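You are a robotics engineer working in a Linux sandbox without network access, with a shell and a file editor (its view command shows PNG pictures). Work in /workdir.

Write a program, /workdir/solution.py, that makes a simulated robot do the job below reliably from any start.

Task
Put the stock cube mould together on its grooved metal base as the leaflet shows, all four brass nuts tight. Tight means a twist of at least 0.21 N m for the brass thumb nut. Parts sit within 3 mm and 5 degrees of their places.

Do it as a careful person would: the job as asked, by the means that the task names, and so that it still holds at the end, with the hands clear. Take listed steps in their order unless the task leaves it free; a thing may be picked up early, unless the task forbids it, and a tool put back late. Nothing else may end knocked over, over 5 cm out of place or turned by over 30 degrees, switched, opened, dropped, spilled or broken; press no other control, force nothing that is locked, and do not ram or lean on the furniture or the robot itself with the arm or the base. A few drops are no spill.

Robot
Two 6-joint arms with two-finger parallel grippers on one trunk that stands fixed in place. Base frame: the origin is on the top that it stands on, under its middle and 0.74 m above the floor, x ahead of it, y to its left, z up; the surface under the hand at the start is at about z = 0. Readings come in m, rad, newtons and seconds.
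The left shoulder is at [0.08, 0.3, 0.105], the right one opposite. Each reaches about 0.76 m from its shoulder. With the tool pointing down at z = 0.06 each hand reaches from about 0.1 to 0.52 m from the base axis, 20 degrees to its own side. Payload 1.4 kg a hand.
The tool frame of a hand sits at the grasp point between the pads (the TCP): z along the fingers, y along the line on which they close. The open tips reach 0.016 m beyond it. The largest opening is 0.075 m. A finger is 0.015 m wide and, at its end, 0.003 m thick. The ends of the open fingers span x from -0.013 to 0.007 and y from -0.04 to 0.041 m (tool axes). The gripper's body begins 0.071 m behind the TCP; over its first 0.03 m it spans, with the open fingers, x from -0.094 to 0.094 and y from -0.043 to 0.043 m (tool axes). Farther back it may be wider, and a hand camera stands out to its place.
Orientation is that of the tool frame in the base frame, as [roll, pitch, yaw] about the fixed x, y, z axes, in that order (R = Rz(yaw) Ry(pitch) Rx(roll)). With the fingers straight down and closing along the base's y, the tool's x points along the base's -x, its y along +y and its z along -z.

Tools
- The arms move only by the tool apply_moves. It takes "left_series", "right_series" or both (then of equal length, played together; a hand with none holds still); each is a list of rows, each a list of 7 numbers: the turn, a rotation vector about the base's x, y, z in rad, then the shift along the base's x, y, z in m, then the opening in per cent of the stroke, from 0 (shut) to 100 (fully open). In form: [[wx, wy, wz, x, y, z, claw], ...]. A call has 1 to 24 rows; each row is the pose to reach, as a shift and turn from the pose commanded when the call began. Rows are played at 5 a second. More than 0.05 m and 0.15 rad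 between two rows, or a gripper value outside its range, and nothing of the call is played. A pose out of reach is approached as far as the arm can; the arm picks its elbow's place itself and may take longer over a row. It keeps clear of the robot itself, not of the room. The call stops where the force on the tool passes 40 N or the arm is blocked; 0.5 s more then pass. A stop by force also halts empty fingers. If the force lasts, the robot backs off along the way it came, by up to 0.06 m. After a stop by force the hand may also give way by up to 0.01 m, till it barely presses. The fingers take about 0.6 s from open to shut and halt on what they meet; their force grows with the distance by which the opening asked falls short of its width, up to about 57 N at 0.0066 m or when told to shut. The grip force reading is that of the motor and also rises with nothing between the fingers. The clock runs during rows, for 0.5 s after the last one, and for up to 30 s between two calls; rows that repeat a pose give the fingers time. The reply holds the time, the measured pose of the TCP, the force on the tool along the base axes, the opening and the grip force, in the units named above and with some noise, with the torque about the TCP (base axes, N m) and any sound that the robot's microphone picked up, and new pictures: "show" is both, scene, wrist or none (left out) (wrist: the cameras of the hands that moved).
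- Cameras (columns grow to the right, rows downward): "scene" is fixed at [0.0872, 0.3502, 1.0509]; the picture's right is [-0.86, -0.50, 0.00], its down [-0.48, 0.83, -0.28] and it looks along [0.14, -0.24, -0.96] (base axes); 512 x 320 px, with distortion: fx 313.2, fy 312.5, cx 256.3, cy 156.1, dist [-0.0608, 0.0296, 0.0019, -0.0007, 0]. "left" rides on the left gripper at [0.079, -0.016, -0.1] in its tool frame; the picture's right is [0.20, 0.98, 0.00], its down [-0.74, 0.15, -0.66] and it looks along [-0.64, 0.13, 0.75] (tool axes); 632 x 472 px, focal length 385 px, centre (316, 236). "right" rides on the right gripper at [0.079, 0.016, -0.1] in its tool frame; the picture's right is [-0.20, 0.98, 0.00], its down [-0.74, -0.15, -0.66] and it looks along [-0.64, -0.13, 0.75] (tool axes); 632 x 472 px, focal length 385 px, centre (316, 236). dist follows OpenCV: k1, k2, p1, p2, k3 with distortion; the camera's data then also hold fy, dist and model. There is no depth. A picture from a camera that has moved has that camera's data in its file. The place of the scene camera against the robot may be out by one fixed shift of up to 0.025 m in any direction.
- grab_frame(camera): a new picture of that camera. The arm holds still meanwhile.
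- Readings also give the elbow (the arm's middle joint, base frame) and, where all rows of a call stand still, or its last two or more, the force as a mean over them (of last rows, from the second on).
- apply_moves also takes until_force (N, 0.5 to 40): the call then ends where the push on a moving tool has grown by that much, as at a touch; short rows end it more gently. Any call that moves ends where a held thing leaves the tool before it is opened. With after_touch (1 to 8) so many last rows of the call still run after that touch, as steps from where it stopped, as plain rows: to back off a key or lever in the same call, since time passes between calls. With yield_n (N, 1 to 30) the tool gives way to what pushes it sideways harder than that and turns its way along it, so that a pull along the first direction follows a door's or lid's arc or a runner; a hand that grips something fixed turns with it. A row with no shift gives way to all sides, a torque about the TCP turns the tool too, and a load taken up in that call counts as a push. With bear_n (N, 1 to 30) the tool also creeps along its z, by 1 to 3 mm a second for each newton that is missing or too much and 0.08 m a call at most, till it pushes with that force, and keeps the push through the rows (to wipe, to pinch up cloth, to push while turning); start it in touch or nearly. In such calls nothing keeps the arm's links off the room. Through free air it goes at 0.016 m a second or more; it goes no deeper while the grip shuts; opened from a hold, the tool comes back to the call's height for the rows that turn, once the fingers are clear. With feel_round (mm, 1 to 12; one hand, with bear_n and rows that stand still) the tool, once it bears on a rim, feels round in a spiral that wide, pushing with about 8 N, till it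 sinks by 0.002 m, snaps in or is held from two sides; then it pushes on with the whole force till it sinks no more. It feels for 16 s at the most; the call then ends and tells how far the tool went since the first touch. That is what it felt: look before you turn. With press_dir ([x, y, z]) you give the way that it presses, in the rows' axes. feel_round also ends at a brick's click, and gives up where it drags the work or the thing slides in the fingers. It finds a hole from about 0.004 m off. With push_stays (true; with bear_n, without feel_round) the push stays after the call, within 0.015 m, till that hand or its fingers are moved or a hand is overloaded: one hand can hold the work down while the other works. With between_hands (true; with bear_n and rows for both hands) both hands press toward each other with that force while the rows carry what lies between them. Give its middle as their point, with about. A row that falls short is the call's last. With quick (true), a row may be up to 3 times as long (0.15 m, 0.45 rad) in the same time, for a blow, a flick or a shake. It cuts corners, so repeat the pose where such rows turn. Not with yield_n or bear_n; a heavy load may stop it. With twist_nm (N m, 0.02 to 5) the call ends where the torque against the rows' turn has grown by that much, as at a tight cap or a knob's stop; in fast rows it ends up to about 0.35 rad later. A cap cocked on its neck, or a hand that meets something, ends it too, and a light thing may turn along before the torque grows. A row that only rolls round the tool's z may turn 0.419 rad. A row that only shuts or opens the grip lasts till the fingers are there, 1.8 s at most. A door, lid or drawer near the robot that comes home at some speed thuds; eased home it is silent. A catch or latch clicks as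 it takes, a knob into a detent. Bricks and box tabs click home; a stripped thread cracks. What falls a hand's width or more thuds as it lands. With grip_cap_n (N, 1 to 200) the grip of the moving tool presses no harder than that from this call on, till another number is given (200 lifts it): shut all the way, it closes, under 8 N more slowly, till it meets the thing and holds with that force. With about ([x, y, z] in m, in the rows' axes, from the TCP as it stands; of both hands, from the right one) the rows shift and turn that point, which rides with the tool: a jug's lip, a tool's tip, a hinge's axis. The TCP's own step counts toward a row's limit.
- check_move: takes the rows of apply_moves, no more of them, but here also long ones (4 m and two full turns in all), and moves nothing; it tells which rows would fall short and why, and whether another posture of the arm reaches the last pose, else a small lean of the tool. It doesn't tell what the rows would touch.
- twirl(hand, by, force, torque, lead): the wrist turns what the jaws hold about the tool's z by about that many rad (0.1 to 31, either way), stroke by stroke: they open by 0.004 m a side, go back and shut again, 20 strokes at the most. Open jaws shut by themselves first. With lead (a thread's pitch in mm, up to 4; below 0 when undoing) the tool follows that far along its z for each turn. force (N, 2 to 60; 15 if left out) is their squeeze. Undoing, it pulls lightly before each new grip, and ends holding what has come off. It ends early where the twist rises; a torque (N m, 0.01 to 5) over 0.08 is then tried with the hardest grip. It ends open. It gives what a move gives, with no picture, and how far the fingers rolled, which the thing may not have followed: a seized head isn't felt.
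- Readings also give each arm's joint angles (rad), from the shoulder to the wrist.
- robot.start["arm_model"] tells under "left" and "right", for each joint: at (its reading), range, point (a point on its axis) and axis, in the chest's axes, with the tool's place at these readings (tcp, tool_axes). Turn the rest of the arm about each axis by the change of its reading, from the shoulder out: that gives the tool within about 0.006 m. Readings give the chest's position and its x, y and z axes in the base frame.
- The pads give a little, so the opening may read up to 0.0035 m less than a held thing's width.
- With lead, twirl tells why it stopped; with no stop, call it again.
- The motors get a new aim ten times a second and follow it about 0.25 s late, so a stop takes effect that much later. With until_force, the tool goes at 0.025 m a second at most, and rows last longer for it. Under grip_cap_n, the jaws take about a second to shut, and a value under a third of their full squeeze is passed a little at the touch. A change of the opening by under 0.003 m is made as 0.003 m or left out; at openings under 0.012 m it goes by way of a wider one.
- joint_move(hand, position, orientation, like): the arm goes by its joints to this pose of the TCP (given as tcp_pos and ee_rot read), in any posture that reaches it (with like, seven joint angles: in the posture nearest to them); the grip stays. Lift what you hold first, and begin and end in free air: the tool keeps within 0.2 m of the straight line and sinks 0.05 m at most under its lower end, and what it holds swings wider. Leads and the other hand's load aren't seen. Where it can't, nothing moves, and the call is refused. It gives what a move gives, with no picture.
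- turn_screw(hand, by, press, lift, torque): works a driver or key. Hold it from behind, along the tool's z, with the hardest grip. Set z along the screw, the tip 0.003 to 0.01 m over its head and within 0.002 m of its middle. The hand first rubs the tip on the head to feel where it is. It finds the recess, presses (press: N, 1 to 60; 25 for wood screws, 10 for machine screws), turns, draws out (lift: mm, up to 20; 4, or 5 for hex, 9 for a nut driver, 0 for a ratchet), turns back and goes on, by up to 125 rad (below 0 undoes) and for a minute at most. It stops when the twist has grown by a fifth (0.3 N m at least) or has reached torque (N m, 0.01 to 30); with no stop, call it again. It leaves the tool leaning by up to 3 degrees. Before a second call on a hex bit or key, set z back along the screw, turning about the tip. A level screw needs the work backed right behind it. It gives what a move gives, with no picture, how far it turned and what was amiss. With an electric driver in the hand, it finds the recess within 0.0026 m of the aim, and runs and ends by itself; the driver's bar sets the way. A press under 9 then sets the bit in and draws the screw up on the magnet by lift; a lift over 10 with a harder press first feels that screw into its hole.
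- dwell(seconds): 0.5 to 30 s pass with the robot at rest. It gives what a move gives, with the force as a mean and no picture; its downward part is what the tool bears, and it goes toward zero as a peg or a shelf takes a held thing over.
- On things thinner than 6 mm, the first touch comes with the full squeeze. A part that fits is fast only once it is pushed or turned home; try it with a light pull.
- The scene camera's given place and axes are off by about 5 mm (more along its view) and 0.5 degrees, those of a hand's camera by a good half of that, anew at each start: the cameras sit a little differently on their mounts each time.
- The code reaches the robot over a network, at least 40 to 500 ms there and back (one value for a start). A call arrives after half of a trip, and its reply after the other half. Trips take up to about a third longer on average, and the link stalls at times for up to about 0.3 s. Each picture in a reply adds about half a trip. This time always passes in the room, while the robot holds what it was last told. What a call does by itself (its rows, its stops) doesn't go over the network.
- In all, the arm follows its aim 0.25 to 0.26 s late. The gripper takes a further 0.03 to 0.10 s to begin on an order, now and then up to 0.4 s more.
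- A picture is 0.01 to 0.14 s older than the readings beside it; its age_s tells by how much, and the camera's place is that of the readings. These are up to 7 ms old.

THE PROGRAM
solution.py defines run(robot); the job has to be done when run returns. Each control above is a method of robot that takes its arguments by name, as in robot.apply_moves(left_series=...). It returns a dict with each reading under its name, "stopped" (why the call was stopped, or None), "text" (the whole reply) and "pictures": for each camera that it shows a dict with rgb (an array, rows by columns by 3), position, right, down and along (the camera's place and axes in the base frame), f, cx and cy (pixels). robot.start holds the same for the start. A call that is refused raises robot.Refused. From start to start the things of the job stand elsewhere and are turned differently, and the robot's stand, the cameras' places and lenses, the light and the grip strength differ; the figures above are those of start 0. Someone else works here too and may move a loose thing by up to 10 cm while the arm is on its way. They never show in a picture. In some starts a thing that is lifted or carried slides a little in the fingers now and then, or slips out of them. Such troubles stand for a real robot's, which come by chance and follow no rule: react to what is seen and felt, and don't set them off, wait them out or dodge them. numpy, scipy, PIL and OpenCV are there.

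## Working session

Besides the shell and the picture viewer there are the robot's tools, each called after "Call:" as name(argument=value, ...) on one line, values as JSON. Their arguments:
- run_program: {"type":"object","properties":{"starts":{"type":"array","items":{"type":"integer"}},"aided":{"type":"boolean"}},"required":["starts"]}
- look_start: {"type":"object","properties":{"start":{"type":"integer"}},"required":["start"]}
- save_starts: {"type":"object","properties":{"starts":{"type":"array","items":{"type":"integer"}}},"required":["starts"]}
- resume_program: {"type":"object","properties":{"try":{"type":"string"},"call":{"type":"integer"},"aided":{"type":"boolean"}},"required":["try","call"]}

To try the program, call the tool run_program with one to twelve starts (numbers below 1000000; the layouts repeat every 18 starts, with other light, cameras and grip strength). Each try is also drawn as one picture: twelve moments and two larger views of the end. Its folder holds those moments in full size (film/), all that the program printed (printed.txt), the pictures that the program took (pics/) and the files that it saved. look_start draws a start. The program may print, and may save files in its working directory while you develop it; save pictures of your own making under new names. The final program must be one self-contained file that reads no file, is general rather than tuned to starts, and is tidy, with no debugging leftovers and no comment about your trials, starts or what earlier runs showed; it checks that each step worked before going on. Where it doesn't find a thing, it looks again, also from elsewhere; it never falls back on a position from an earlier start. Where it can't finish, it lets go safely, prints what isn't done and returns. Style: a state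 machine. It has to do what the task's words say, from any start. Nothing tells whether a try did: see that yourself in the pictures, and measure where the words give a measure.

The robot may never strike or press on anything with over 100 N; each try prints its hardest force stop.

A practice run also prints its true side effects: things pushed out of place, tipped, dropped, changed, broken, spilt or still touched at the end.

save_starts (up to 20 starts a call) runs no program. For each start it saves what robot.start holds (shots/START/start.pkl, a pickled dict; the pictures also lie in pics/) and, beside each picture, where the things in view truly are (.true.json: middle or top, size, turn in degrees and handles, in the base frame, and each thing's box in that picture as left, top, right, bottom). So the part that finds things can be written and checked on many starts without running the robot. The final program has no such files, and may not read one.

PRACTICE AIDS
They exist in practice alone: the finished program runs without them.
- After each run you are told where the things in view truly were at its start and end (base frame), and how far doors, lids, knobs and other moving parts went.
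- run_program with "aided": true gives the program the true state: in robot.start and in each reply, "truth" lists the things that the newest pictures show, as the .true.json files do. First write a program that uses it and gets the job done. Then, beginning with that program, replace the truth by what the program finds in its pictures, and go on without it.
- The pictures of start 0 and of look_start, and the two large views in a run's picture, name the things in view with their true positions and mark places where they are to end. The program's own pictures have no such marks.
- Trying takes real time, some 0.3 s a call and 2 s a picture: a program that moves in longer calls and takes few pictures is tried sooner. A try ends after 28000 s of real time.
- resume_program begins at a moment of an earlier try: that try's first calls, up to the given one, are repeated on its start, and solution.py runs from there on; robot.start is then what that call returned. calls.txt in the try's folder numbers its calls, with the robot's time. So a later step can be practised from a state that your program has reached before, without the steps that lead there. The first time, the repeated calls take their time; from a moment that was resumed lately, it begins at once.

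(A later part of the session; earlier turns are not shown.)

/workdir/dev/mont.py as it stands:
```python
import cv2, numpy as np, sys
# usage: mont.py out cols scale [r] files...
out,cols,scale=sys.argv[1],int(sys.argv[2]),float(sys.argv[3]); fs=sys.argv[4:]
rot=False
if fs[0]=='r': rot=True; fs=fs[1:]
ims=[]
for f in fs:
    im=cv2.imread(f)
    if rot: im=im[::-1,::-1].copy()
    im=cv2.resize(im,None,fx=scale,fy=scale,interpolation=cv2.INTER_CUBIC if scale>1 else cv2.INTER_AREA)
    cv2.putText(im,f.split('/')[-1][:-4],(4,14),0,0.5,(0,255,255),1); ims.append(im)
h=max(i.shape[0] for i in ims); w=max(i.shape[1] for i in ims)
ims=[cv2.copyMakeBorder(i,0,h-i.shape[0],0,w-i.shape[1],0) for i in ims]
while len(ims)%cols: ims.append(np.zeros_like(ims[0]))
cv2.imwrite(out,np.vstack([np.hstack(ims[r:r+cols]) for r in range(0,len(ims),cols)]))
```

```bash
cd /workdir && cat src/60_plan.py; cat dev/dbg.py
```

```text
# ----------------------------------------------------------------------------------------------
# Choosing the hand, the grip and the way
# ----------------------------------------------------------------------------------------------

TILTS = np.r_[0:0.65:0.1, -0.2, -0.4, -0.6]
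YAWS = np.arange(12) * np.pi / 6
ON_ITS_SIDE = -EX * np.pi / 2
BEARABLE, FEASIBLE = 4.0, 8.0
STAND_OFF = 0.1


class Grip:
    """A way to hold a part. Tips is the pose of the finger tips on it, with z toward where the hand comes from."""

    def __init__(self, tips, tilt, width, opening, cost):
        self.tips, self.tilt, self.width, self.opening, self.cost = tips, tilt, width, opening, cost
        self.tool = tips @ tool_down((0, 0, 0), 0, tilt) @ flat(z=-FINGER_TIP)


def grips(tips, places, width, opening, cost=0.0, tilt_cost=0.5, advance=0.0):
    """Grips at places along a part, in all tilts. The tips advance with the tilt where the fingers must fit into a gap."""
    return [Grip(tips @ flat(place + advance * tilt), tilt, width, opening,
                 cost + max(tilt_cost * tilt, -2 * tilt) + 12 * abs(place)) for place in places for tilt in TILTS]


def side_grips(kind, place, depth):
    """Grips across the height of a part that lies on its side. They take it by an end, to leave room for the other hand."""
    _, width, height = SHAPES[kind].size
    face = pose(turn(-ON_ITS_SIDE), (0, depth - width / 2, height / 2))
    return [grip for yaw in (0, np.pi) for grip in grips(face @ flat(yaw=yaw), (place,), height, height + 0.013, -12 * place, 1.5)]


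GRIPS = {"long slat": grips(flat(z=0.020), (0, -0.03, 0.03, -0.06, 0.06), 0.005, 0.018),
         "cross slat": grips(flat(z=0.019), (-0.003, -0.033, 0.027), 0.005, 0.016, tilt_cost=1.2, advance=0.0115),
         "lid": grips(flat(z=0.016), (0,), 0.0155, 0.034) + grips(flat(z=0.016, yaw=np.pi / 2), (0,), 0.047, 0.064, 1.0),
         "bar": grips(flat(z=0.004), (0, -0.025, 0.025, -0.05, 0.05), 0.024, 0.040),
         "nut": grips(flat(z=0.005), (0,), 0.027, 0.042)}
SIDE_GRIPS = {"long slat": side_grips("long slat", 0.06, 0.0045), "cross slat": side_grips("cross slat", 0.052, 0.0045),
              "lid": [], "bar": side_grips("bar", 0.06, 0.016), "nut": []}
# The height over its seat at which each part is lined up.
GATES = {"long slat": 0.016, "cross slat": 0.034, "lid": 0.012, "bar": 0.030, "nut": 0.010}

# A pose on the base or in a rack, or on the table if the parent is None. Seats are the places of the leaflet.
Target = collections.namedtuple("Target", "parent local seat")
# The grip fits the part once the part's frame is turned by spin. A meeting is the pose at which the other hand offers it.
Plan = collections.namedtuple("Plan", "cost hand part meeting grip spin target")
MEETINGS = [flat(x, y, 0.17, yaw) @ pose(turn(EX * roll), 0)
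            for x, y, yaw, roll in itertools.product((0.2, 0.28), (-0.05, 0.05), YAWS, (-1.0, -0.6))]


def where(target):
    return target.local if target.parent is None else target.parent.pose() @ target.local


def cheapest(plans):
    return min(plans, key=lambda plan: plan.cost, default=None)


def upright(T):
    return flat(*T[:3, 3], yaw_of(T))


def attitude(part):
    """The pose in which a part is gripped; a slight lean is put down to the eye."""
    return upright(part.pose()) if part.seat is not None or tilt_of(part.pose()) < 0.06 else part.pose()


class Reach:
    """A hand on a part whose frame is turned by spin to suit it. The site is a target, a meeting, or None for where it is."""

    def __init__(self, hand, part, site, spin, tool, cost):
        self.hand, self.part, self.site, self.spin, self.tool, self.cost = hand, part, site, spin, tool, cost

    def allowed(self):
        with contextlib.suppress(OutOfReach):
            return self.tool is None or self.hand.leeway(self.hand.solve(self.tool)[0]) > AMPLE or self.hand.can_work_at(self.tool)


class Planner:
    def __init__(self, belief, hands, room):
        self.belief, self.hands, self.room = belief, hands, room
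        self.mishaps = []

    def strain(self, hand, T, rise, opening, part, margin=0.04):
        """The cost of working at a tool pose and a little above it: it grows near joint limits and obstacles."""
        if np.linalg.norm(T[:2, 3] - hand.chain.foot[:2]) > 0.66:
            return np.inf
        q, room = hand.solve(T)
        if room > margin:
            room = min(room, hand.solve(raised(T, rise))[1])
        if room <= margin:
            return np.inf
        outside = hand.points(opening)
        points = apply(T, outside)
        if points[:, 2].min() < -0.004:
            return np.inf
        gap, leeway = min(self.room.clearance(points, [part]), points[outside[:, 2] < -0.02, 2].min()), hand.leeway(q)
        if rise and leeway < 0.06:
            leeway = min(leeway, hand.leeway(hand.solve(raised(T, 0.05))[0]))
        return 0.03 / room + max(np.exp(-gap / 0.004), 1 - gap / 0.0008) + 2.5 * np.exp(-leeway / 0.014)

    def aversion(self, hand, T):
        """The cost of going back to about where something went wrong."""
        twists = [twist_of(inverse(T) @ other) for culprit, other in self.mishaps if culprit is hand]
        return sum(1.5 * np.exp(-np.linalg.norm(twist[:3]) / 0.12 - np.linalg.norm(twist[3:]) / 0.6) for twist in twists)

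    def reaches(self, part, sites, rise, ways):
        """For each way (a hand and a grip), the feasible reaches at some sites, which come with the part's pose there."""
        found = collections.defaultdict(list)
        for (hand, grip), (site, T) in itertools.product(ways, sites):
            round_from_above = part.kind == "nut" and np.sin(tilt_of(T)) < 0.3
            for spin in hand.heading_to(T) - yaw_of(T) + np.arange(-1.8, 1.9, 0.45) if round_from_above else (0.0, np.pi):
                tool = T @ flat(yaw=spin) @ grip.tool
                cost = self.strain(hand, tool, rise, grip.opening, part)
                if cost < FEASIBLE:
                    found[hand, grip].append(Reach(hand, part, site, spin, tool, cost + self.aversion(hand, tool)))
        return found

    def picks(self, part, choice=None):
        if (hand := part.parent) not in self.hands:
            return self.reaches(part, [(None, attitude(part))], 0.02, itertools.product(self.hands, choice or GRIPS[part.kind]))
        if hand.grip in SIDE_GRIPS[part.kind] and not choice:
            return self.takeovers(part, hand, hand.grip)
        return {(hand, hand.grip): [Reach(hand, part, None, 0.0, None, 0.0)]}

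    def takeovers(self, part, giver, hold):
        """The reaches with which the other hand can take a part from the giver, each hand staying on its own side."""
        ways = [(hand, grip) for hand in self.hands for grip in GRIPS[part.kind] if hand is not giver and grip.tips[0, 3] > 0.02]
        found = collections.defaultdict(list)
        for meeting in MEETINGS:
            offer = meeting @ hold.tool
            if offer[1, 2] * giver.outward < -0.3 and (cost := self.strain(giver, offer, 0.02, hold.opening, part, 0.1)) < 1:
                for way, reaches in self.reaches(part, [(meeting, meeting)], 0.04, ways).items():
                    for reach in reaches:
                        gap = np.linalg.norm(apply(reach.tool - offer, (-0.02, 0, -0.052))) - 0.145
                        if gap > 0 and reach.hand.solve(shifted(reach.tool, STAND_OFF * meeting[:3, 2]))[1] > 0.04:
                            reach.cost += cost + np.exp(-gap / 0.015)
                            found[way].append(reach)
        return found

    def places(self, part, targets, ways=None):
        rise = GATES[part.kind] if targets[0].seat else 0.015
        ways = itertools.product(self.hands, GRIPS[part.kind]) if ways is None else ways
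        return self.reaches(part, [(target, where(target)) for target in targets], rise, ways)

    @staticmethod
    def join(picks, places, limit=np.inf):
        """The cheapest plan with the same hand and grip at both ends, if there is one under a limit."""
        pairs = [(way[1].cost + pick.cost + place.cost, way, pick, place)
                 for way in picks for pick in picks[way] for place in places.get(way, ())]
        for cost, (hand, grip), pick, place in sorted(pairs, key=lambda pair: pair[0]):
            if cost < limit and pick.allowed and place.allowed:
                target = place.site._replace(local=place.site.local @ flat(yaw=place.spin))
                return Plan(cost, hand, pick.part, pick.site, grip, pick.spin, target)
        return None

    def slots(self, part):
        """The empty slots that a part fits into."""
        racks = self.belief.known("long rack", part.kind.replace("slat", "rack")) if part.kind.endswith("slat") else []
        return [Target(rack, flat(0, y, RACK_FLOOR), False) for rack in racks for y in rack.shape.slots
                if all(other is rack or abs(y - other.local[1, 3]) > 0.01 for other in self.belief.family(rack))]

    def spots(self, part, yaws, lean=(0, 0, 0)):
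        """Targets on the bare table for a part that leans by a turn, those between the arms first."""
        rest = pose(turn(lean), 0)
        rest = raised(rest, -apply(rest, [(0, 0, 0), *part.shape.edges[:, :3]])[:, 2].min())
        points = itertools.product(np.arange(0.14, 0.45, 0.03), np.arange(-0.36, 0.37, 0.03))
        for (x, y), yaw in itertools.product(sorted(points, key=lambda point: np.hypot(point[0] - 0.24, point[1])), yaws):
            if self.room.vacant(part, T := flat(x, y, 0, yaw) @ rest):
                yield Target(None, T, False)

    def stopovers(self, part):
        """Places where a part can be set down upright to be gripped anew."""
        return self.slots(part) if part.kind.endswith("slat") else self.spots(part, YAWS[:1 if part.kind == "nut" else 6])

    def put_down(self, part, picks):
        """The cheapest plan to one of the first few places within reach. A nut is righted as far as the wrist can rock."""
        if not picks:
            return None
        _, grip = next(iter(picks))
        if grip in SIDE_GRIPS[part.kind]:
            targets = self.spots(part, YAWS, ON_ITS_SIDE)
        elif grip in GRIPS[part.kind]:
            targets = self.stopovers(part)
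        else:
            leans = np.maximum(tilt_of(grip.tips) - np.array([1.25, 1.0, 0.6]), 0)
            targets = (target for lean in leans for target in itertools.islice(self.spots(part, YAWS, EY * lean), 300))
        plans = (self.join(picks, self.places(part, [target], picks)) for target in itertools.islice(targets, 1000))
        return cheapest(itertools.islice(filter(None, plans), 12))

    def plan(self, parts, seats):
        """The cheapest way to bring one of the parts to one of the seats, or to a stopover on the way."""
        picks, places = {part: self.picks(part) for part in parts}, self.places(parts[0], seats)
        parts = sorted(parts, key=lambda part: min((pick.cost for some in picks[part].values() for pick in some), default=np.inf))
        best, first = None, parts[0]
        for part in parts[1:]:
            best = self.join(picks[part], places, best.cost if best else np.inf) or best
        best = self.route(first, picks[first], places, best) if picks[first] else None
        if best or first.parent in self.hands:
            return best
        return self.tumble(first) if first.kind == "nut" else self.salvage(first, places)

    def route(self, part, picks, places, best=None):
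        """Improves on the best plan so far, if need be by way of a stopover."""
        best = self.join(picks, places, best.cost if best else np.inf) or best
        if best is None or best.cost > BEARABLE:
            for count, stop in enumerate(itertools.islice(self.stopovers(part), 60)):
                there, limit = self.places(part, [stop]), best.cost - 1 if best else np.inf
                first = self.join(picks, there, limit)
                if first and (second := self.join(there, places, limit - first.cost)):
                    best = first._replace(cost=first.cost + second.cost + 1)
                if best and count >= 10:
                    break
        return best

    def salvage(self, part, places):
        """A plan to pick up a part that lies on its side: for the other hand to take over, or else to lay it between the arms."""
        picks, plans, tried = self.picks(part, SIDE_GRIPS[part.kind]), [], collections.Counter()
        options = [(grip.cost + reach.cost, hand, grip, reach) for (hand, grip), reaches in picks.items() for reach in reaches]
        for cost, hand, grip, reach in sorted(options, key=lambda option: option[0]):
            tried[hand] += 1
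            if tried[hand] <= (4 if plans else 8) and reach.allowed:
                if rest := self.route(part, self.takeovers(part, hand, grip), places):
                    plans.append(Plan(cost + rest.cost, hand, part, None, grip, reach.spin, rest.target))
        return cheapest(plans) or self.put_down(part, picks)

    def tumble(self, nut):
        """A plan to set a fallen nut down turned toward upright. Its y has to be level."""
        tips = flat(z=0.011) @ pose(turn(-EY * tilt_of(nut.pose())), 0) @ flat(z=-0.004)
        choice = [grip for yaw in (0, np.pi) for grip in grips(tips @ flat(yaw=yaw), (0,), 0.027, 0.042)]
        return self.put_down(nut, self.picks(nut, choice))

    def aside(self, part):
        """A plan to set a held part down anywhere safe."""
        return self.put_down(part, self.picks(part, [part.parent.grip]))

    def strokes(self, nut):
        """The hand, its grip and the run of yaws (clockwise) that turn a nut on its stud farthest at a time."""
        options = []
        for hand, grip in itertools.product(self.hands, GRIPS["nut"]):
            run, heading = [], hand.heading_to(nut.pose())
            cost = 2.5 * abs(grip.tilt) + self.aversion(hand, flat(*nut.pose()[:3, 3], heading) @ grip.tool)
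            for yaw in heading + np.arange(2.4, -2.41, -0.1):
                fine = self.strain(hand, flat(*nut.pose()[:3, 3], yaw) @ grip.tool, 0.003, grip.opening, nut, 0.07) < 0.9
                run = run + [yaw] if fine else []
                if len(run) > 6:
                    options.append((min(0.1 * len(run), 3.3) - cost - 0.01 * abs(len(run) - 33), hand, grip, np.array(run)))
        if not options:
            raise Setback("no hand can turn this nut")
        return max(options, key=lambda option: option[0])[1:]
"""Development wrapper round Job: logging, overlays, checkpoints."""
from dv import *
import core, os, pickle, time, sys, traceback
from rec import Rec
np.set_printoptions(precision=1,suppress=True,linewidth=220)
mm=lambda v:np.asarray(v)*1000
class G: job=None; f=None; off=0; ov=True; stop=None; t0=time.time()
def log(*a):
    print(f'[{G.job.robot._n-1+G.off}]',*a,file=G.f); G.f.flush()
def name(p): return f'{p.kind}#{p.belief.parts.index(p)}' if p in p.belief.parts else 'fingers'
def truth(part,reply):
    ts=[u for u in reply.get('truth') or [] if part.kind.split()[0] in u['name'] and part.kind.split()[-1] in u['name']]
    if not ts or part.root().local is None: return ''
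    c=apply(part.pose(),EZ*part.shape.size[2]/2); t=min(ts,key=lambda u:np.linalg.norm(np.array(u['centre'])-c))
    if np.linalg.norm(np.array(t['centre'])-c)>0.04: return ''
    b=[u for u in reply['truth'] if u['name']=='mould base']
    if b: G.base=flat(*b[0]['centre'][:2],0,np.radians(b[0]['yaw']))
    r=mm(apply(inverse(G.base),t['centre'])) if hasattr(G,'base') else ''
    return f"TRUTH {t['centre']} inbase {r} yaw {t['yaw']} tilt {t['tilt']} {t['foot_top_z']}"
_read=Hand.read
def read(s,reply): _read(s,reply); s.reply=reply; s.grip_force=reply[s.side+'_grasp_force']
Hand.read=read
_learn=Belief.learn
def learn(s,picture,camera,parts):
    m=_learn(s,picture,camera,parts); G.ms.append(m); return m
Belief.learn=learn
_obs=Belief.observe
def observe(s,picture,camera,parts,need,*a,**k):
    G.ms=[]; t=time.time(); r=_obs(s,picture,camera,parts,need,*a,**k); h=camera.parent
    txt=' | '.join(' '.join('%s%d:%.2f'%(g[0].kind[0] if g[0].kind else 'f',*(lambda x:(x.points,x.edges))(Match.of([m[p] for p in g]))) for g in need) for m in G.ms)
    log('   obs',h.side[0],'OK' if r else 'FAIL',txt,f'{time.time()-t:.1f}s','F',h.force,'op',round(h.opening*1000,1))
    if G.ov:
        n=G.job.robot._n-1+G.off; cv2.imwrite(f'ov/{n:04d}.jpg',overlay(s,picture,camera,parts,scale=1.5)[:580])
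    j=G.job
    if r:
        poor=[f'{name(p)}:{m.points:.0f}:{m.edges:.2f}' for p,m in max(G.ms,key=lambda m:Match.of(m.values()).share()).items() if m.points>25 and m.edges<0.6]
        if poor: log('      POOR',*poor)
    if h.held and j.fitting is not None and j.state in('carry','fit'):
        log('      rel',mm(twist_of(inverse(where(j.fitting.target))@h.held.pose())),truth(h.held,h.reply))
    return r
Belief.observe=observe
def wrapm(cls,n,after):
    f=getattr(cls,n)
    def g(s,*a,**k):
        t=time.time(); r=f(s,*a,**k); after(s,r,time.time()-t,*a,**k); return r
    setattr(cls,n,g)
wrapm(Bench,'swing',lambda s,r,t,h,goal,*a:log('  travel',h.side,mm(h.miss(goal))))
wrapm(Hand,'go',lambda s,r,t,goal,*a,**k:log('  go',mm(s.miss(goal)),'F',s.force))
wrapm(Hand,'settle',lambda s,r,t,goal,*a,**k:r and log('  settle',r,mm(s.miss(goal))))
wrapm(Hand,'open_to',lambda s,r,t,w,*a,**k:log('  open',w,'->',s.opening,s.grip_force,'F',s.force,'T',mm(s.torque)))
def traced(s,r,t,poses,**k):
    if 'pushes' in k or 'speed' in k or k.get('touch'): log('  trace' if 'pushes' in k else '  step',mm(s.miss(poses[-1])),'F',s.force,'T',mm(s.torque),truth(s.held,s.reply) if s.held else '',r or '')
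wrapm(Hand,'trace',traced)
wrapm(Planner,'plan',lambda s,r,t,*a:log('PLAN',r and (float(round(r.cost,2)),r.hand.side,name(r.part),'tilt',float(round(r.grip.tilt,2)),mm(r.grip.tips[:3,3]),'seat' if r.target.seat else 'RELAY','SIDE'*(r.grip in SIDE_GRIPS[r.part.kind]),'MEET'*(r.meeting is not None),mm(r.target.local[:3,3])),f'{t:.1f}s'))
wrapm(Planner,'strokes',lambda s,r,t,*a:log('STROKES',r[0].side,'tilt',round(r[1].tilt,2),'span',round(np.ptp(r[2]),2),f'{t:.1f}s'))
wrapm(Fitting,'inspect',lambda s,r,t:log('INSPECT',name(s.part),mm(twist_of(inverse(s.target.local)@G.last_local.get(s.part,s.part.local))),truth(s.part,s.hand.reply)))
wrapm(Screwing,'twist',lambda s,r,t:log('  TWIST',s.nut.belief.parts.index(s.nut),G.job.rounds[s.nut],round(1000*r),round(1000*s.hand.torque[2])))
wrapm(Bench,'confirm',lambda s,r,t,v,kind,place:log('  confirm',kind,mm(place[:2,3]),[mm(p.local[:2,3]) for p in s.things[kind] if p.local is not None]))
G.last_local={}
wrapm(Hand,'barred',lambda s,r,t,path,since=0:r and log('  BARRED',s.side,since,mm(s.pose_at(path[-1])[:3,3]),round(1000*min(map(s.leeway,path[since:])))))
_recount=Bench.recount
def recount(s,p,h,rack):
    G.ms=[]; r=_recount(s,p,h,rack); log('  recount',*['%d:%.2f'%(m.points,m.edges) for m in (Match.of(x.values()) for x in G.ms)],'->','%.2f'%r.edges); return r
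Bench.recount=recount
_sight=Bench.sight
def sight(s,hand,*a,**k):
    r=_sight(s,hand,*a,**k)
    for p in k.get('alone',()):
        G.last_local[p]=p.local
        if G.job.state=='screw': log('      nut',mm(p.local[:3,3]),truth(p,hand.reply))
    return r
Bench.sight=sight
def checkpoint(j):
    r=j.robot; holders=[j,j.bench,*j.bench.hands]; keep=[h.reply for h in j.bench.hands]; tr=getattr(j,'trouble',None); j.trouble=None
    for o in holders: o.robot=None
    pics=[h.picture for h in j.bench.hands]
    for h in j.bench.hands: h.reply=h.picture=None
    pickle.dump(j,open(f'ck/{r._n-1+G.off:04d}.pkl','wb'))
    for o in holders: o.robot=r
    for h,k,p in zip(j.bench.hands,keep,pics): h.reply=k; h.picture=p
    j.trouble=tr
_hunt=Bench.hunt
def describe(part,T):
    return f"mid {mm(apply(T,EZ*part.shape.size[2]/2))} x {T[:3,0]*100} z {T[:3,2]*100}"
def hunt(s,views,part,place):
    t=time.time(); so=s.belief.settle_on; mo=Hunt.merit_of
    def merit_of(h,T): G.merit=mo(h,T); return G.merit
    def settle_on(options,attempt,least=0.0):
        def a(o):
            G.ms=[]; m=attempt(o); ms=[x[part] for x in G.ms[-len(views):]]
            log('     cand %.2f'%m,'merit %.2f'%G.merit,*['%d:%.2f'%(x.points,x.edges) for x in ms],describe(part,part.local)); return m
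        return so(options,a,least)
    s.belief.settle_on=settle_on; Hunt.merit_of=merit_of
    try: lead=_hunt(s,views,part,place)
    finally: del s.belief.settle_on; Hunt.merit_of=mo
    found=part.local is not None
    log('HUNT',name(part),mm(place[:2,3]),f'{time.time()-t:.0f}s',found and (describe(part,part.pose()),part.parent and part.parent.kind,bool(part.on_table()),truth(part,views[-1].hand.reply)))
    if G.ov:
        keep=s.belief.save(); qs=[h.q for h in s.hands]; ims=[]
        for v in views:
            v.hand.recall(v.q); ps=s.in_view(v.hand)
            if ps: _learn(s.belief,v.picture,v.hand.camera,ps)
            ims.append(overlay(s.belief,v.picture,v.hand.camera,[part] if found else [],scale=1.5)[:580])
        sheet(ims,3,f'ov/hunt{G.job.robot._n-1+G.off:04d}.jpg'); s.belief.restore(keep)
        for h,q in zip(s.hands,qs): h.q=q
    if lead is not None: log('LEAD',describe(part,lead))
    return lead
Bench.hunt=hunt
wrapm(Bench,'forget',lambda s,r,t,part:log('FORGET',name(part),mm(s.last_seen[part][:3,3])))
class Stop(Exception): pass
LIMIT=9000
def stated(n):
    f=getattr(Job,n)
    def g(s):
        log('STATE',n,f'{time.time()-G.t0:.0f}s')
        if n not in('recover','progress','choose'): checkpoint(s)
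        if n in('recover','give_up'): log('LAST',[h.reply['text'][-300:] for h in s.bench.hands if h in s.bench.unparked])
        if G.stop and G.stop(s) or time.time()-G.t0>LIMIT: raise Stop()
        try: return f(s)
        except (Setback,s.robot.Refused) as e: log('SETBACK',e); raise
    setattr(Job,n,g)
for n in [n for n,f in vars(Job).items() if callable(f) and f.__code__.co_argcount==1 and n not in('run','at_hand')]: stated(n)
def begin(robot,resume=None,stop=None,ov=True):
    for d in ('ov','ck'): os.makedirs(d,exist_ok=True)
    G.f=open('dbg.txt','w'); G.stop=stop; G.ov=ov; r=Rec(robot)
    if resume:
        j=pickle.load(open(resume,'rb')); G.off=int(os.path.basename(resume)[:4])
        for o in [j,j.bench,*j.bench.hands]: o.robot=r
        for h in j.bench.hands: h.reply=robot.start
        for p in j.bench.belief.parts: p.shape=SHAPES[p.kind]
    else: j=Job(r)
    G.job=j; return j
def main(robot,**k):
    j=begin(robot,**k)
    try: j.run()
    except Stop: print('stopped by dev')
    except Exception: log('CRASH',traceback.format_exc()); print('CRASH',traceback.format_exc()[-200:])
```

```bash
cd /workdir && ls runs/031_start316/ov | sed -n 1,400p | tr '\n' ' ' | cut -c1-3000; python3 dev/mont.py dev/a.png 2 0.8 runs/031_start316/ov/0544.jpg runs/031_start316/ov/0550.jpg runs/031_start316/ov/0553.jpg runs/031_start316/ov/0564.jpg
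```

```text
0000.jpg 0044.jpg 0048.jpg 0050.jpg 0052.jpg 0057.jpg 0062.jpg 0067.jpg 0069.jpg 0071.jpg 0075.jpg 0079.jpg 0085.jpg 0087.jpg 0089.jpg 0093.jpg 0097.jpg 0102.jpg 0105.jpg 0109.jpg 0113.jpg 0116.jpg 0120.jpg 0122.jpg 0124.jpg 0128.jpg 0130.jpg 0132.jpg 0135.jpg 0137.jpg 0139.jpg 0141.jpg 0145.jpg 0150.jpg 0154.jpg 0159.jpg 0161.jpg 0163.jpg 0165.jpg 0167.jpg 0170.jpg 0172.jpg 0174.jpg 0178.jpg 0182.jpg 0187.jpg 0191.jpg 0193.jpg 0195.jpg 0197.jpg 0199.jpg 0202.jpg 0204.jpg 0206.jpg 0208.jpg 0210.jpg 0214.jpg 0216.jpg 0218.jpg 0220.jpg 0223.jpg 0225.jpg 0227.jpg 0231.jpg 0235.jpg 0244.jpg 0248.jpg 0252.jpg 0254.jpg 0256.jpg 0258.jpg 0261.jpg 0263.jpg 0265.jpg 0269.jpg 0273.jpg 0279.jpg 0283.jpg 0287.jpg 0289.jpg 0291.jpg 0293.jpg 0296.jpg 0299.jpg 0301.jpg 0303.jpg 0306.jpg 0309.jpg 0312.jpg 0316.jpg 0320.jpg 0324.jpg 0326.jpg 0328.jpg 0330.jpg 0333.jpg 0336.jpg 0338.jpg 0340.jpg 0343.jpg 0347.jpg 0350.jpg 0353.jpg 0356.jpg 0361.jpg 0363.jpg 0367.jpg 0369.jpg 0371.jpg 0373.jpg 0376.jpg 0381.jpg 0383.jpg 0385.jpg 0389.jpg 0391.jpg 0397.jpg 0400.jpg 0404.jpg 0406.jpg 0408.jpg 0410.jpg 0413.jpg 0416.jpg 0418.jpg 0420.jpg 0424.jpg 0428.jpg 0432.jpg 0437.jpg 0438.jpg 0442.jpg 0446.jpg 0448.jpg 0452.jpg 0455.jpg 0459.jpg 0463.jpg 0466.jpg 0468.jpg 0470.jpg 0472.jpg 0474.jpg 0476.jpg 0482.jpg 0483.jpg 0487.jpg 0491.jpg 0499.jpg 0502.jpg 0504.jpg 0506.jpg 0508.jpg 0511.jpg 0513.jpg 0515.jpg 0520.jpg 0524.jpg 0528.jpg 0532.jpg 0536.jpg 0537.jpg 0541.jpg 0544.jpg 0546.jpg 0548.jpg 0550.jpg 0553.jpg 0556.jpg 0558.jpg 0562.jpg 0564.jpg 0570.jpg 0573.jpg 0576.jpg 0579.jpg 0580.jpg 0582.jpg 0586.jpg 0590.jpg 0593.jpg 0596.jpg 0599.jpg 0601.jpg 0605.jpg 0611.jpg 0614.jpg 0617.jpg 0620.jpg 0623.jpg 0625.jpg 0629.jpg 0633.jpg 0636.jpg 0639.jpg 0642.jpg 0645.jpg 0647.jpg 0649.jpg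 0653.jpg 0657.jpg 0660.jpg 0663.jpg 0666.jpg 0667.jpg 0669.jpg 0671.jpg 0674.jpg 0678.jpg 0681.jpg 0684.jpg 0687.jpg 0690.jpg 0694.jpg 0700.jpg 0702.jpg 0705.jpg 0707.jpg 0711.jpg 0714.jpg 0719.jpg 0722.jpg 0725.jpg 0727.jpg 0729.jpg 0731.jpg 0733.jpg 0739.jpg 0742.jpg 0745.jpg 0748.jpg 0749.jpg 0751.jpg 0755.jpg 0758.jpg 0761.jpg 0765.jpg 0768.jpg 0773.jpg 0776.jpg 0779.jpg 0782.jpg 0784.jpg 0789.jpg 0792.jpg 0796.jpg 0799.jpg 0805.jpg 0810.jpg 0812.jpg 0814.jpg 0817.jpg 0819.jpg 0821.jpg 0823.jpg 0827.jpg 0833.jpg 0836.jpg 0839.jpg 0842.jpg 0843.jpg 0845.jpg 0848.jpg 0851.jpg 0854.jpg 0857.jpg 0860.jpg 0861.jpg 0863.jpg 0865.jpg 0870.jpg 0875.jpg 0880.jpg 0881.jpg 0885.jpg 0889.jpg 0891.jpg 0893.jpg 0896.jpg 0899.jpg 0901.jpg 0905.jpg 0909.jpg 0912.jpg 0916.jpg 0919.jpg 0921.jpg 0923.jpg 0926.jpg 0929.jpg 0931.jpg 0935.jpg 0941.jpg 0944.jpg 0945.jpg 0949.jpg 0951.jpg 0953.jpg 0955.jpg 0958.jpg 0960.jpg 0962.jpg 0965.jpg 0967.jpg 0971.jpg 0974.jpg 0977.jpg 0979.jpg 0981.jpg 0984.jpg 0987.jpg 0990.jpg 0993.jpg 0996.jpg 1000.jpg 1002.jpg 1014.jpg 1016.jpg 1018.jpg 1020.jpg 1023.jpg 1026.jpg 1032.jpg 1034.jpg 1036.jpg 1038.jpg 1040.jpg 1043.jpg 1046.jpg 1048.jpg 1052.jpg 1056.jpg 1064.jpg 106
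```

View /workdir/dev/a.png

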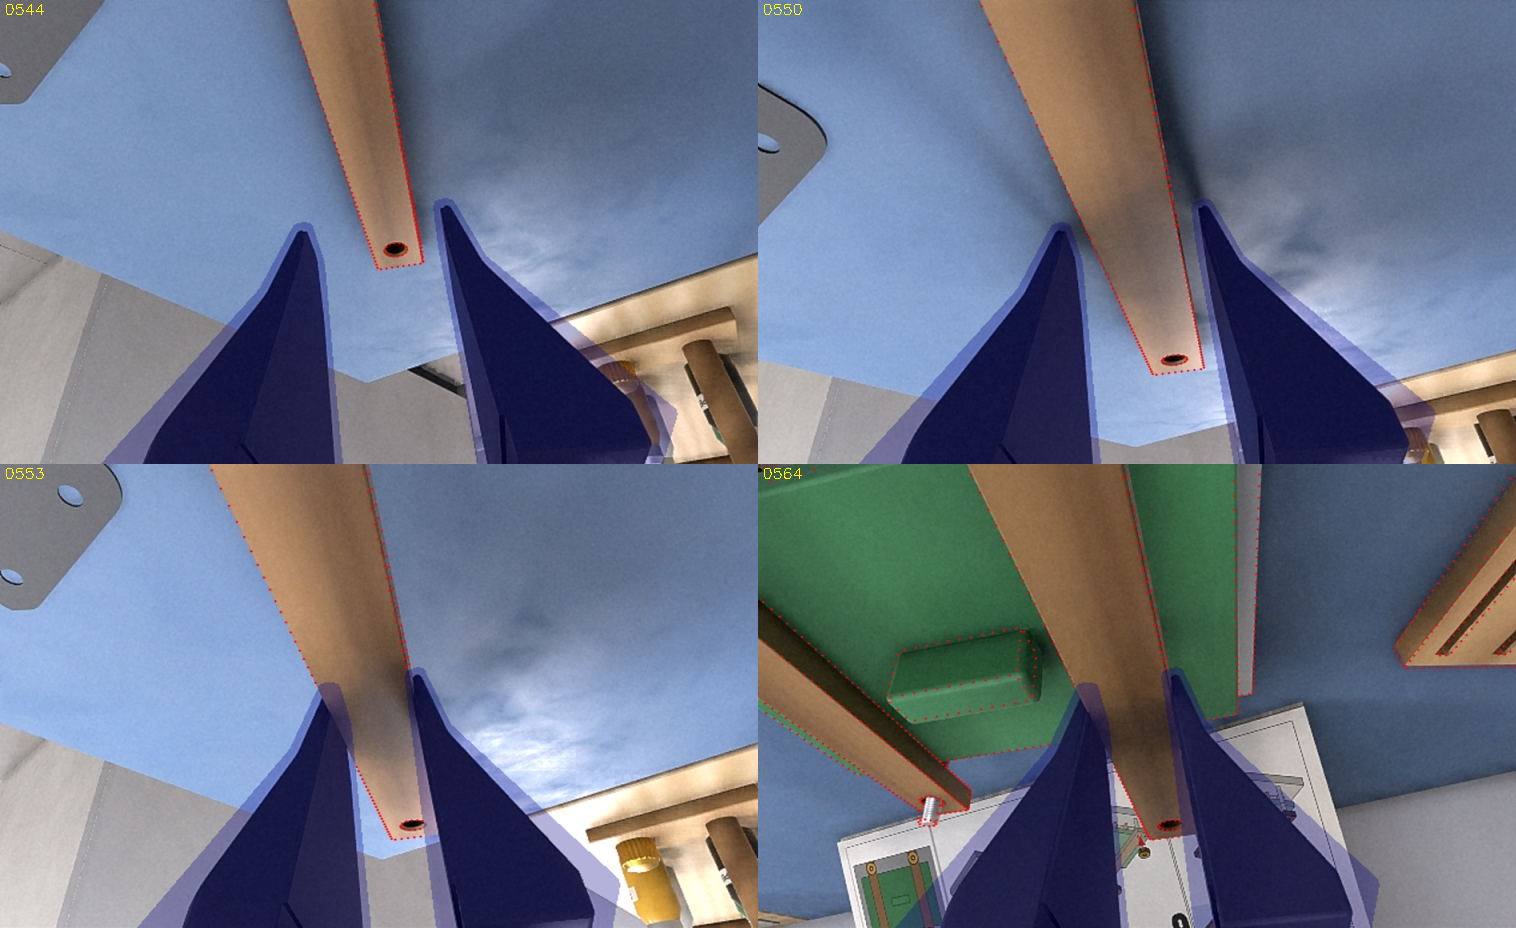

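```bash
cd /workdir && cat dev/rp.py; cat src/30_belief.py
```

```text
"""Offline replay: feeds the logged replies of a run to a checkpointed job."""
from dv import *
import core, pickle, rec
np.set_printoptions(precision=1,suppress=True,linewidth=200)
mm=lambda v:np.asarray(v)*1000
class Halt(Exception): pass
class Fake:
    class Refused(Exception): pass
    def __init__(s,d,n):
        s.d=d; s.L={e[0]:e for e in rec.load(d) if e[1]!='note'}; s.n=n; s.start=s.get(0); s.halt=10**9
    def get(s,n):
        r=dict(s.L[n][3]); r['pictures']={c:rec.picture(s.d,p) for c,p in r.get('pictures',{}).items()}; return r
    def __getattr__(s,name):
        def call(**kw):
            if s.n>=s.halt: raise Halt()
            shows=lambda n:bool(s.L[n][3].get('pictures'))
            if 'show' in kw:
                while not shows(s.n+1): s.n+=1
            elif name=='apply_moves' and shows(s.n+1): return s.get(s.n)
            s.n+=1; return s.get(s.n)
        return call
def job(run,n):
    d='/workdir/runs/'+run; r=Fake(d,n)
    if n==0: return Job(r)
    j=pickle.load(open(f'{d}/ck/{n:04d}.pkl','rb'))
    for o in [j,j.bench,*j.bench.hands]: o.robot=r
    for h in j.bench.hands: h.reply=r.get(n)
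    return fix(j)
def fix(j):
    for p in j.bench.belief.parts: p.shape=SHAPES[p.kind]
    for p in j.bench.belief.parts+[f for h in j.bench.hands for f in (h.camera,h.fingers)]:
        if getattr(p,'pivot',None) is None: p.pivot=np.eye(4)
    for h in j.bench.hands:
        if not hasattr(h,'command'): h.command=h.q+h.slack
        if h.held: h.grip=next((g for g in GRIPS[h.held.kind]+SIDE_GRIPS[h.held.kind] if np.allclose(g.tool,h.grip.tool)),h.grip)
    return j
def until_observe(j,n):
    """Runs the job up to the observation of call n; gives its arguments."""
    o=Belief.observe; got=[]
    def f(s,*a,**k):
        if j.robot.n>=n: got.append(a); raise Halt()
        return o(s,*a,**k)
    Belief.observe=f
    try: j.run()
    except Halt: pass
    Belief.observe=o
    return got[0]


# ----------------------------------------------------------------------------------------------
# What the robot believes: a tree of frames whose errors share one Kalman filter
# ----------------------------------------------------------------------------------------------

STATES = 256


def spread(shift, angle):
    """Standard deviations of a pose, from those of its shifts (m) and turns (rad)."""
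    return np.r_[np.broadcast_to(shift, 3), np.broadcast_to(angle, 3)]


def lying(shift, yaw):
    return spread((shift, shift, 0.0001), (0.0005, 0.0005, yaw))


class Frame:
    """A camera or a part, placed relative to its parent (None is the base frame)."""

    def __init__(self, belief, kind=None):
        self.belief, self.kind, self.shape = belief, kind, SHAPES.get(kind)
        self.states = belief.enrol(self, 6)
        self.parent = self.local = self.pivot = self.seat = None

    def put(self, parent, local, deviation, pivot=flat()):
        """Places the frame. Its deviations, now and later, count from the pivot, which is a pose in the frame."""
        self.parent, self.local, self.pivot = parent, local, pivot
        self.belief.reset(self.states, np.zeros(6))
        self.loosen(deviation)

    def loosen(self, deviation):
        twists = adjoint(self.pivot) * deviation
        self.belief.covariance[self.states, self.states] += twists @ twists.T

    def nudge(self, change):
        if self.local is not None:
            self.local = self.local @ step(change)

    def save(self):
        return self.local

    def restore(self, local):
        self.local = local

    def pose(self):
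        return self.local if self.parent is None else self.parent.pose() @ self.local

    def sensitivity(self):
        """The twist (base frame) that each of the filter's states gives this frame."""
        twists = np.zeros((6, STATES)) if self.parent is None else self.parent.sensitivity()
        twists[:, self.states] = adjoint(self.pose())
        return twists

    def root(self):
        """The rack or base that a part is in, or else the part itself."""
        return self.parent if isinstance(self.parent, Frame) else self

    def on_table(self):
        """Whether a part is known to rest on the table, right way up."""
        return self.parent is None and self.local is not None and tilt_of(self.local) < 0.1 and self.local[2, 3] < 0.004


class Match:
    """How well a part's model agreed with a picture."""

    def __init__(self, points=0.0, edges=0.0):
        self.points, self.edges = points, edges

    @staticmethod
    def of(matches):
        points = sum(match.points for match in matches)
        return Match(points, sum(match.points * match.edges for match in matches) / max(points, 1e-6))

    def share(self):
        return self.edges * self.points / (self.points + 8)

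    def evidence(self):
        return self.points * (self.edges - 0.45)

    def good(self, share=0.5, points=12):
        return self.points >= points and self.edges >= share


class Belief:
    def __init__(self):
        self.covariance = np.zeros((STATES, STATES))
        self.members, self.parts, self.used = [], [], 0
        self.random = np.random.default_rng(0)

    def enrol(self, member, count):
        self.used += count
        states = slice(self.used - count, self.used)
        self.members.append((member, states))
        return states

    def part(self, kind):
        self.parts.append(Frame(self, kind))
        return self.parts[-1]

    def known(self, *kinds):
        return [part for part in self.parts if part.root().local is not None and (not kinds or part.kind in kinds)]

    def family(self, part):
        return [other for other in self.parts if other.root() is part.root()]

    def reset(self, states, deviation):
        self.covariance[states, :] = self.covariance[:, states] = 0
        self.covariance[states, states] = np.diag(np.asarray(deviation) ** 2)

    def nudge(self, change):
        for member, states in self.members:
            member.nudge(change[states])

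    def doubt(self, frame, other):
        """Standard deviations of a frame's pose (in its own axes) as seen from another frame."""
        twists = adjoint(inverse(frame.pose())) @ (frame.sensitivity() - other.sensitivity())
        return np.sqrt(np.maximum(np.diag(twists @ self.covariance @ twists.T), 0))

    def unhidden(self, points, eye):
        """Which points (base frame) no known part hides from the eye."""
        clear = np.ones(len(points), bool)
        for part in self.known():
            into = inverse(part.pose())
            local, origin = apply(into, points), apply(into, eye)
            ray = local - origin
            low, high = part.shape.solids[:, 0].min(0), part.shape.solids[:, 1].max(0)
            with np.errstate(divide="ignore", invalid="ignore"):
                one, two = (low - origin) / ray, (high - origin) / ray
            enter = np.minimum(one, two).max(1)
            near = np.flatnonzero(clear & (np.maximum(one, two).min(1) > enter) & (enter < 1))
            clear[near] = ~part.shape.hides(local[near], origin)
        return clear

    def save(self):
        return [member.save() for member, _ in self.members], self.covariance.copy()

    def restore(self, saved):
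        for (member, _), mean in zip(self.members, saved[0]):
            member.restore(mean)
        self.covariance = saved[1].copy()

    def settle_on(self, options, attempt, least=0.0):
        """Attempts each option from the present belief. Keeps what came of the best, if its merit is over the least."""
        before = self.save()
        best = (least, before)
        for option in options:
            if (merit := attempt(option)) > best[0]:
                best = (merit, self.save())
            self.restore(before)
        self.restore(best[1])
        return best[0] > least

    def learn(self, picture, camera, parts):
        """Fits the parts to a picture and updates the filter; gives their matches."""
        fit = Fit(self, picture, camera, parts, np.zeros(STATES))
        guess = fit.search() if fit.reach > 3 else fit.best_of([fit.origin, *fit.swarm(fit.origin)])
        change = fit.gain @ guess
        self.nudge(change)
        fit = Fit(self, picture, camera, parts, -change)
        guess, information, matches = fit.refine(fit.origin, (3, 2, 2, 2))
        self.nudge(fit.gain @ guess - change)
        self.covariance -= fit.gain @ (np.eye(len(guess)) - np.linalg.inv(information)) @ fit.gain.T
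        self.covariance = (self.covariance + self.covariance.T) / 2
        return dict(zip(parts, matches))

    def observe(self, picture, camera, parts, need, doubts=(), may_hide=None):
        """Learns from a picture if each group of parts in need agrees with it; gives their matches, or None.

        While they agree poorly, each of the doubts (frames with added deviations) is tried in turn.
        """
        before, best = self.save(), None
        for count, doubt in enumerate(({}, *doubts)):
            self.restore(before)
            for frame, deviation in doubt.items():
                frame.loosen(deviation)
            matches = self.learn(picture, camera, parts)
            groups = [Match.of([matches[part] for part in group]) for group in need]
            merit = np.mean([match.share() for match in [Match.of(matches.values()), *groups]])
            if best is None or merit > best[0] + 0.025:
                best = (merit, groups, self.save())
            if all(match.good(0.68 if count else 0.8, 0) or match.points < 8 for match in best[1]):
                break
        agreed = all(match.good() or may_hide in group and match.points < 45 for group, match in zip(need, best[1]))
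        self.restore(best[2] if agreed else before)
        return best[1] if agreed else None


class Fit:
    """The fit of some parts to one picture.

    Its unknowns are a vector with a standard normal prior, which basis turns into a twist of each
    part relative to the camera, and gain into a change of the filter's states.
    """

    def __init__(self, belief, picture, camera, parts, mean):
        self.belief, self.picture, self.parts = belief, picture, parts
        self.eye = camera.pose()
        own = camera.sensitivity()
        self.world = [part.pose() for part in parts]
        self.seen = [inverse(self.eye) @ T for T in self.world]
        twists = np.vstack([adjoint(inverse(T)) @ (part.sensitivity() - own) for T, part in zip(self.world, parts)])
        values, vectors = np.linalg.eigh(twists @ belief.covariance @ twists.T)
        values, vectors = np.sqrt(values[values > 1e-11]), vectors[:, values > 1e-11]
        self.basis = (vectors * values).reshape(len(parts), 6, -1)
        self.gain = belief.covariance @ twists.T @ (vectors / values)
        self.offset = (twists @ mean).reshape(-1, 6)
        self.origin = -(vectors / values).T @ self.offset.ravel()
        rows = [part.shape.facing(inverse(M)[:3, 3]) for part, M in zip(parts, self.seen)]
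        self.owner = np.concatenate([np.full(len(r), k) for k, r in enumerate(rows)])
        self.rows = np.vstack(rows)
        points, directions = self.placed(np.array(self.world))
        clear = belief.unhidden(points, self.eye[:3, 3])
        points, directions = self.placed(np.array(self.seen))
        pixels, self.normals, length = picture.project(points, directions)
        size = np.array([picture.width, picture.height])
        keep = clear & (points[:, 2] > 0.03) & (length > 0.15) & (np.abs(pixels - size / 2) < size / 2 + 60).all(1)
        self.rows, self.owner, self.normals = self.rows[keep], self.owner[keep], self.normals[keep]
        self.reach, self.stride = 0.0, 1 + len(self.rows) // 350
        if keep.any():
            slopes = self.slopes(np.array(self.seen), points[keep], self.normals, slice(None))
            self.reach = np.percentile(np.linalg.norm(slopes, axis=1), 80)

    def poses(self, guess):
        return np.array([M @ step(twist) for M, twist in zip(self.seen, self.offset + self.basis @ guess)])

    def placed(self, poses, some=slice(None)):
        T, rows = poses[self.owner[some]], self.rows[some]
        return (np.einsum("nij,nj->ni", T[:, :3, :3], rows[:, :3]) + T[:, :3, 3],
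                np.einsum("nij,nj->ni", T[:, :3, :3], rows[:, 3:6]))

    def slopes(self, poses, points, normals, some):
        """How far each unknown moves each edge point across its edge, in pixels."""
        pull = np.c_[normals, -(normals * points[:, :2]).sum(1) / points[:, 2]] * self.picture.focal[0] / points[:, 2:]
        pull = np.einsum("nij,ni->nj", poses[self.owner[some], :3, :3], pull)
        twist = np.c_[pull, np.cross(self.rows[some, :3], pull)]
        return np.einsum("ni,nij->nj", twist, self.basis[self.owner[some]])

    def refine(self, guess, reaches, stride=1):
        """Pulls the model onto the nearest edges; gives the unknowns, their information and the matches."""
        information, matches = np.eye(len(guess)), [Match() for _ in self.parts]
        for reach in reaches:
            poses = self.poses(guess)
            some = np.arange(0, len(self.rows), stride)
            points, directions = self.placed(poses, some)
            pixels, normals, _ = self.picture.project(points, directions)
            free = self.picture.lookup(self.picture.free, pixels) > 0
            if free.sum() < 6:
                break
            some, points, pixels, normals = some[free], points[free], pixels[free], normals[free]
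            offset, clarity = self.picture.snap(pixels, normals, reach)
            slopes = self.slopes(poses, points, normals, some)
            weight = self.rows[some, 12] * clarity ** 2 / (1 + (offset / (0.35 * reach + 0.2)) ** 2) ** 2
            count = np.bincount(self.owner[some], self.rows[some, 12], len(self.parts))
            # The errors along one part's edges go together, so many points count for little more than some.
            weight *= stride / (1.0 + 0.5 * reach) ** 2 / (1 + stride * count[self.owner[some]] / 150)
            information = np.eye(len(guess)) + slopes.T @ (slopes * weight[:, None])
            guess = guess + np.linalg.solve(information, slopes.T @ (weight * offset) - guess)
            hits = np.bincount(self.owner[some], self.rows[some, 12] * clarity * np.exp(-0.5 * offset ** 2), len(self.parts))
            matches = [Match(stride * n, h / max(n, 1e-6)) for n, h in zip(count, hits)]
        return guess, information, matches

    def swarm(self, centre, count=250):
        """Lets many guesses round one slide onto edges at once, in a linear model; gives the best different ends."""
        poses, some = self.poses(centre), np.arange(0, len(self.rows), self.stride)
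        points, directions = self.placed(poses, some)
        pixels, normals, _ = self.picture.project(points, directions)
        free = self.picture.lookup(self.picture.free, pixels) > 0
        if free.sum() < 6:
            return []
        some, reach = some[free], int(np.clip(3.5 * self.reach, 8, 40))
        offsets, clarities = self.picture.nearest(pixels[free], normals[free], reach)
        slopes = self.slopes(poses, points[free], normals[free], some)
        axes = np.linalg.svd(slopes, full_matrices=False)[2][:14]
        slopes, middle, size = slopes @ axes.T, axes @ centre, len(axes)
        products = (slopes[:, :, None] * slopes[:, None]).reshape(len(some), -1)
        scatter = self.belief.random.uniform(0.05, 0.6, (count, 1)) * reach / max(self.reach, 2.5)
        moves = scatter * self.belief.random.normal(size=(count, size))
        for width in np.geomspace(reach / 2.5, 1.5, 10):
            shifts = moves @ slopes.T
            at = np.arange(len(some)), np.clip(2 * (shifts + reach) + 0.5, 0, 4 * reach).astype(int)
            gaps, clarity = offsets[at] - shifts, clarities[at] * self.rows[some, 12]
            weight = clarity / (1 + (gaps / width) ** 2) ** 2 / width ** 2
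            moves += np.linalg.solve(np.eye(size) + (weight @ products).reshape(-1, size, size),
                                     ((weight * gaps) @ slopes - middle - moves)[..., None])[..., 0]
        merit = (clarity * np.exp(-0.4 * gaps ** 2)).sum(1) / self.rows[some, 12].sum() - 0.001 * ((middle + moves) ** 2).sum(1)
        ends = []
        while len(ends) < 3 and merit.max() > 0:
            ends.append(centre + moves[merit.argmax()] @ axes)
            merit[np.abs(shifts - shifts[merit.argmax()]).mean(1) < 0.7] = 0
        return ends

    def best_of(self, starts):
        """Refines each start; gives the end that lies best on the picture's edges."""
        ends = []
        for start in starts:
            guess, _, matches = self.refine(start, (5, 3, 2, 2), self.stride)
            ends.append((Match.of(matches).share() - 0.002 * guess @ guess, guess))
        return max(ends, key=lambda end: end[0])[1]

    def spots(self):
        """Points on and round the parts that lie on the table, with the colours they should show."""
        owners, points, colours = [], [], []
        for k, part in enumerate(self.parts):
            if part.on_table():
                length, width, height = part.shape.size
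                angle = np.arange(24) * np.pi / 12
                ring = np.c_[np.cos(angle), np.sin(angle)]
                if part.kind != "nut":
                    ring /= np.abs(ring).max(1, keepdims=True)
                half = np.array([length, width]) / 2
                spots = np.r_[np.c_[ring * (half - min(0.005, width / 3)), np.full(24, height)],
                              np.c_[ring * (half + 0.008), np.zeros(24)]]
                clear = self.belief.unhidden(apply(self.world[k], spots), self.eye[:3, 3])
                owners += [k] * clear.sum()
                points += list(spots[clear])
                colours += list(np.repeat([part.shape.colour, TABLE], 24)[clear])
        return np.array(owners, int), np.reshape(points, (-1, 3)), np.array(colours, int)

    def pixels_of(self, guesses, owners, points):
        """The pixels of some points of the parts, for each of many guesses."""
        pixels = np.zeros((len(guesses), len(points), 2))
        for k in np.unique(owners):
            twists = self.offset[k] + guesses @ self.basis[k].T
            moved = points[owners == k] @ Rotation.from_rotvec(twists[:, 3:]).as_matrix().transpose(0, 2, 1) + twists[:, None, :3]
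            pixels[:, owners == k] = self.picture.pixels(apply(self.seen[k], moved))
        return pixels

    def search(self):
        """Tries many guesses from the prior, then refines the most promising ones."""
        picture, random = self.picture, self.belief.random
        count = np.bincount(self.owner)[self.owner]
        chance = self.rows[:, 12] / np.sqrt(count)
        some = random.choice(len(self.rows), min(200, len(self.rows)), False, chance / chance.sum())
        angles, spots = np.arctan2(self.normals[some, 1], self.normals[some, 0]), self.spots()

        def colour_merit(guesses):
            if not len(spots[0]):
                return np.zeros(len(guesses))
            shares = picture.lookup(picture.colours(), self.pixels_of(guesses, *spots[:2])).astype(float)
            right = np.take_along_axis(shares, spots[2][None, :, None], 2)[..., 0]
            return right.sum(1) / (shares.sum((1, 2)) + 3)

        def merit(guesses, width):
            pixels = self.pixels_of(guesses, self.owner[some], self.rows[some, :3])
            free = picture.lookup(picture.free, pixels)
            hits = picture.hits(picture.edge_maps(), pixels, angles, width) * free
            return hits.sum(1) / (free.sum(1) + 12) + 0.6 * colour_merit(guesses) - 0.002 * (guesses ** 2).sum(1)

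        guesses = random.normal(size=(800, len(self.origin))) * random.uniform(0.2, 1.5, (800, 1))
        for width, scatter in ((max(4.0, self.reach / 3), 0.35), (max(3.0, self.reach / 6), 0.15)):
            best = guesses[np.argsort(-merit(guesses, width))[:30]]
            guesses = np.r_[best, np.repeat(best, 16, 0) + random.normal(size=(480, len(self.origin))) * scatter]
        starts = np.r_[guesses[np.argsort(-merit(guesses, 3.0))[[0, 1, 3, 8, 20, 50]]], [self.origin]]
        ends = np.array([self.refine(guess, (10, 7, 5, 3, 3), self.stride)[0] for guess in starts])
        ends = ends[np.argsort(-merit(ends, 1.5))]
        return self.best_of([*ends[:2], *self.swarm(ends[0])])
```

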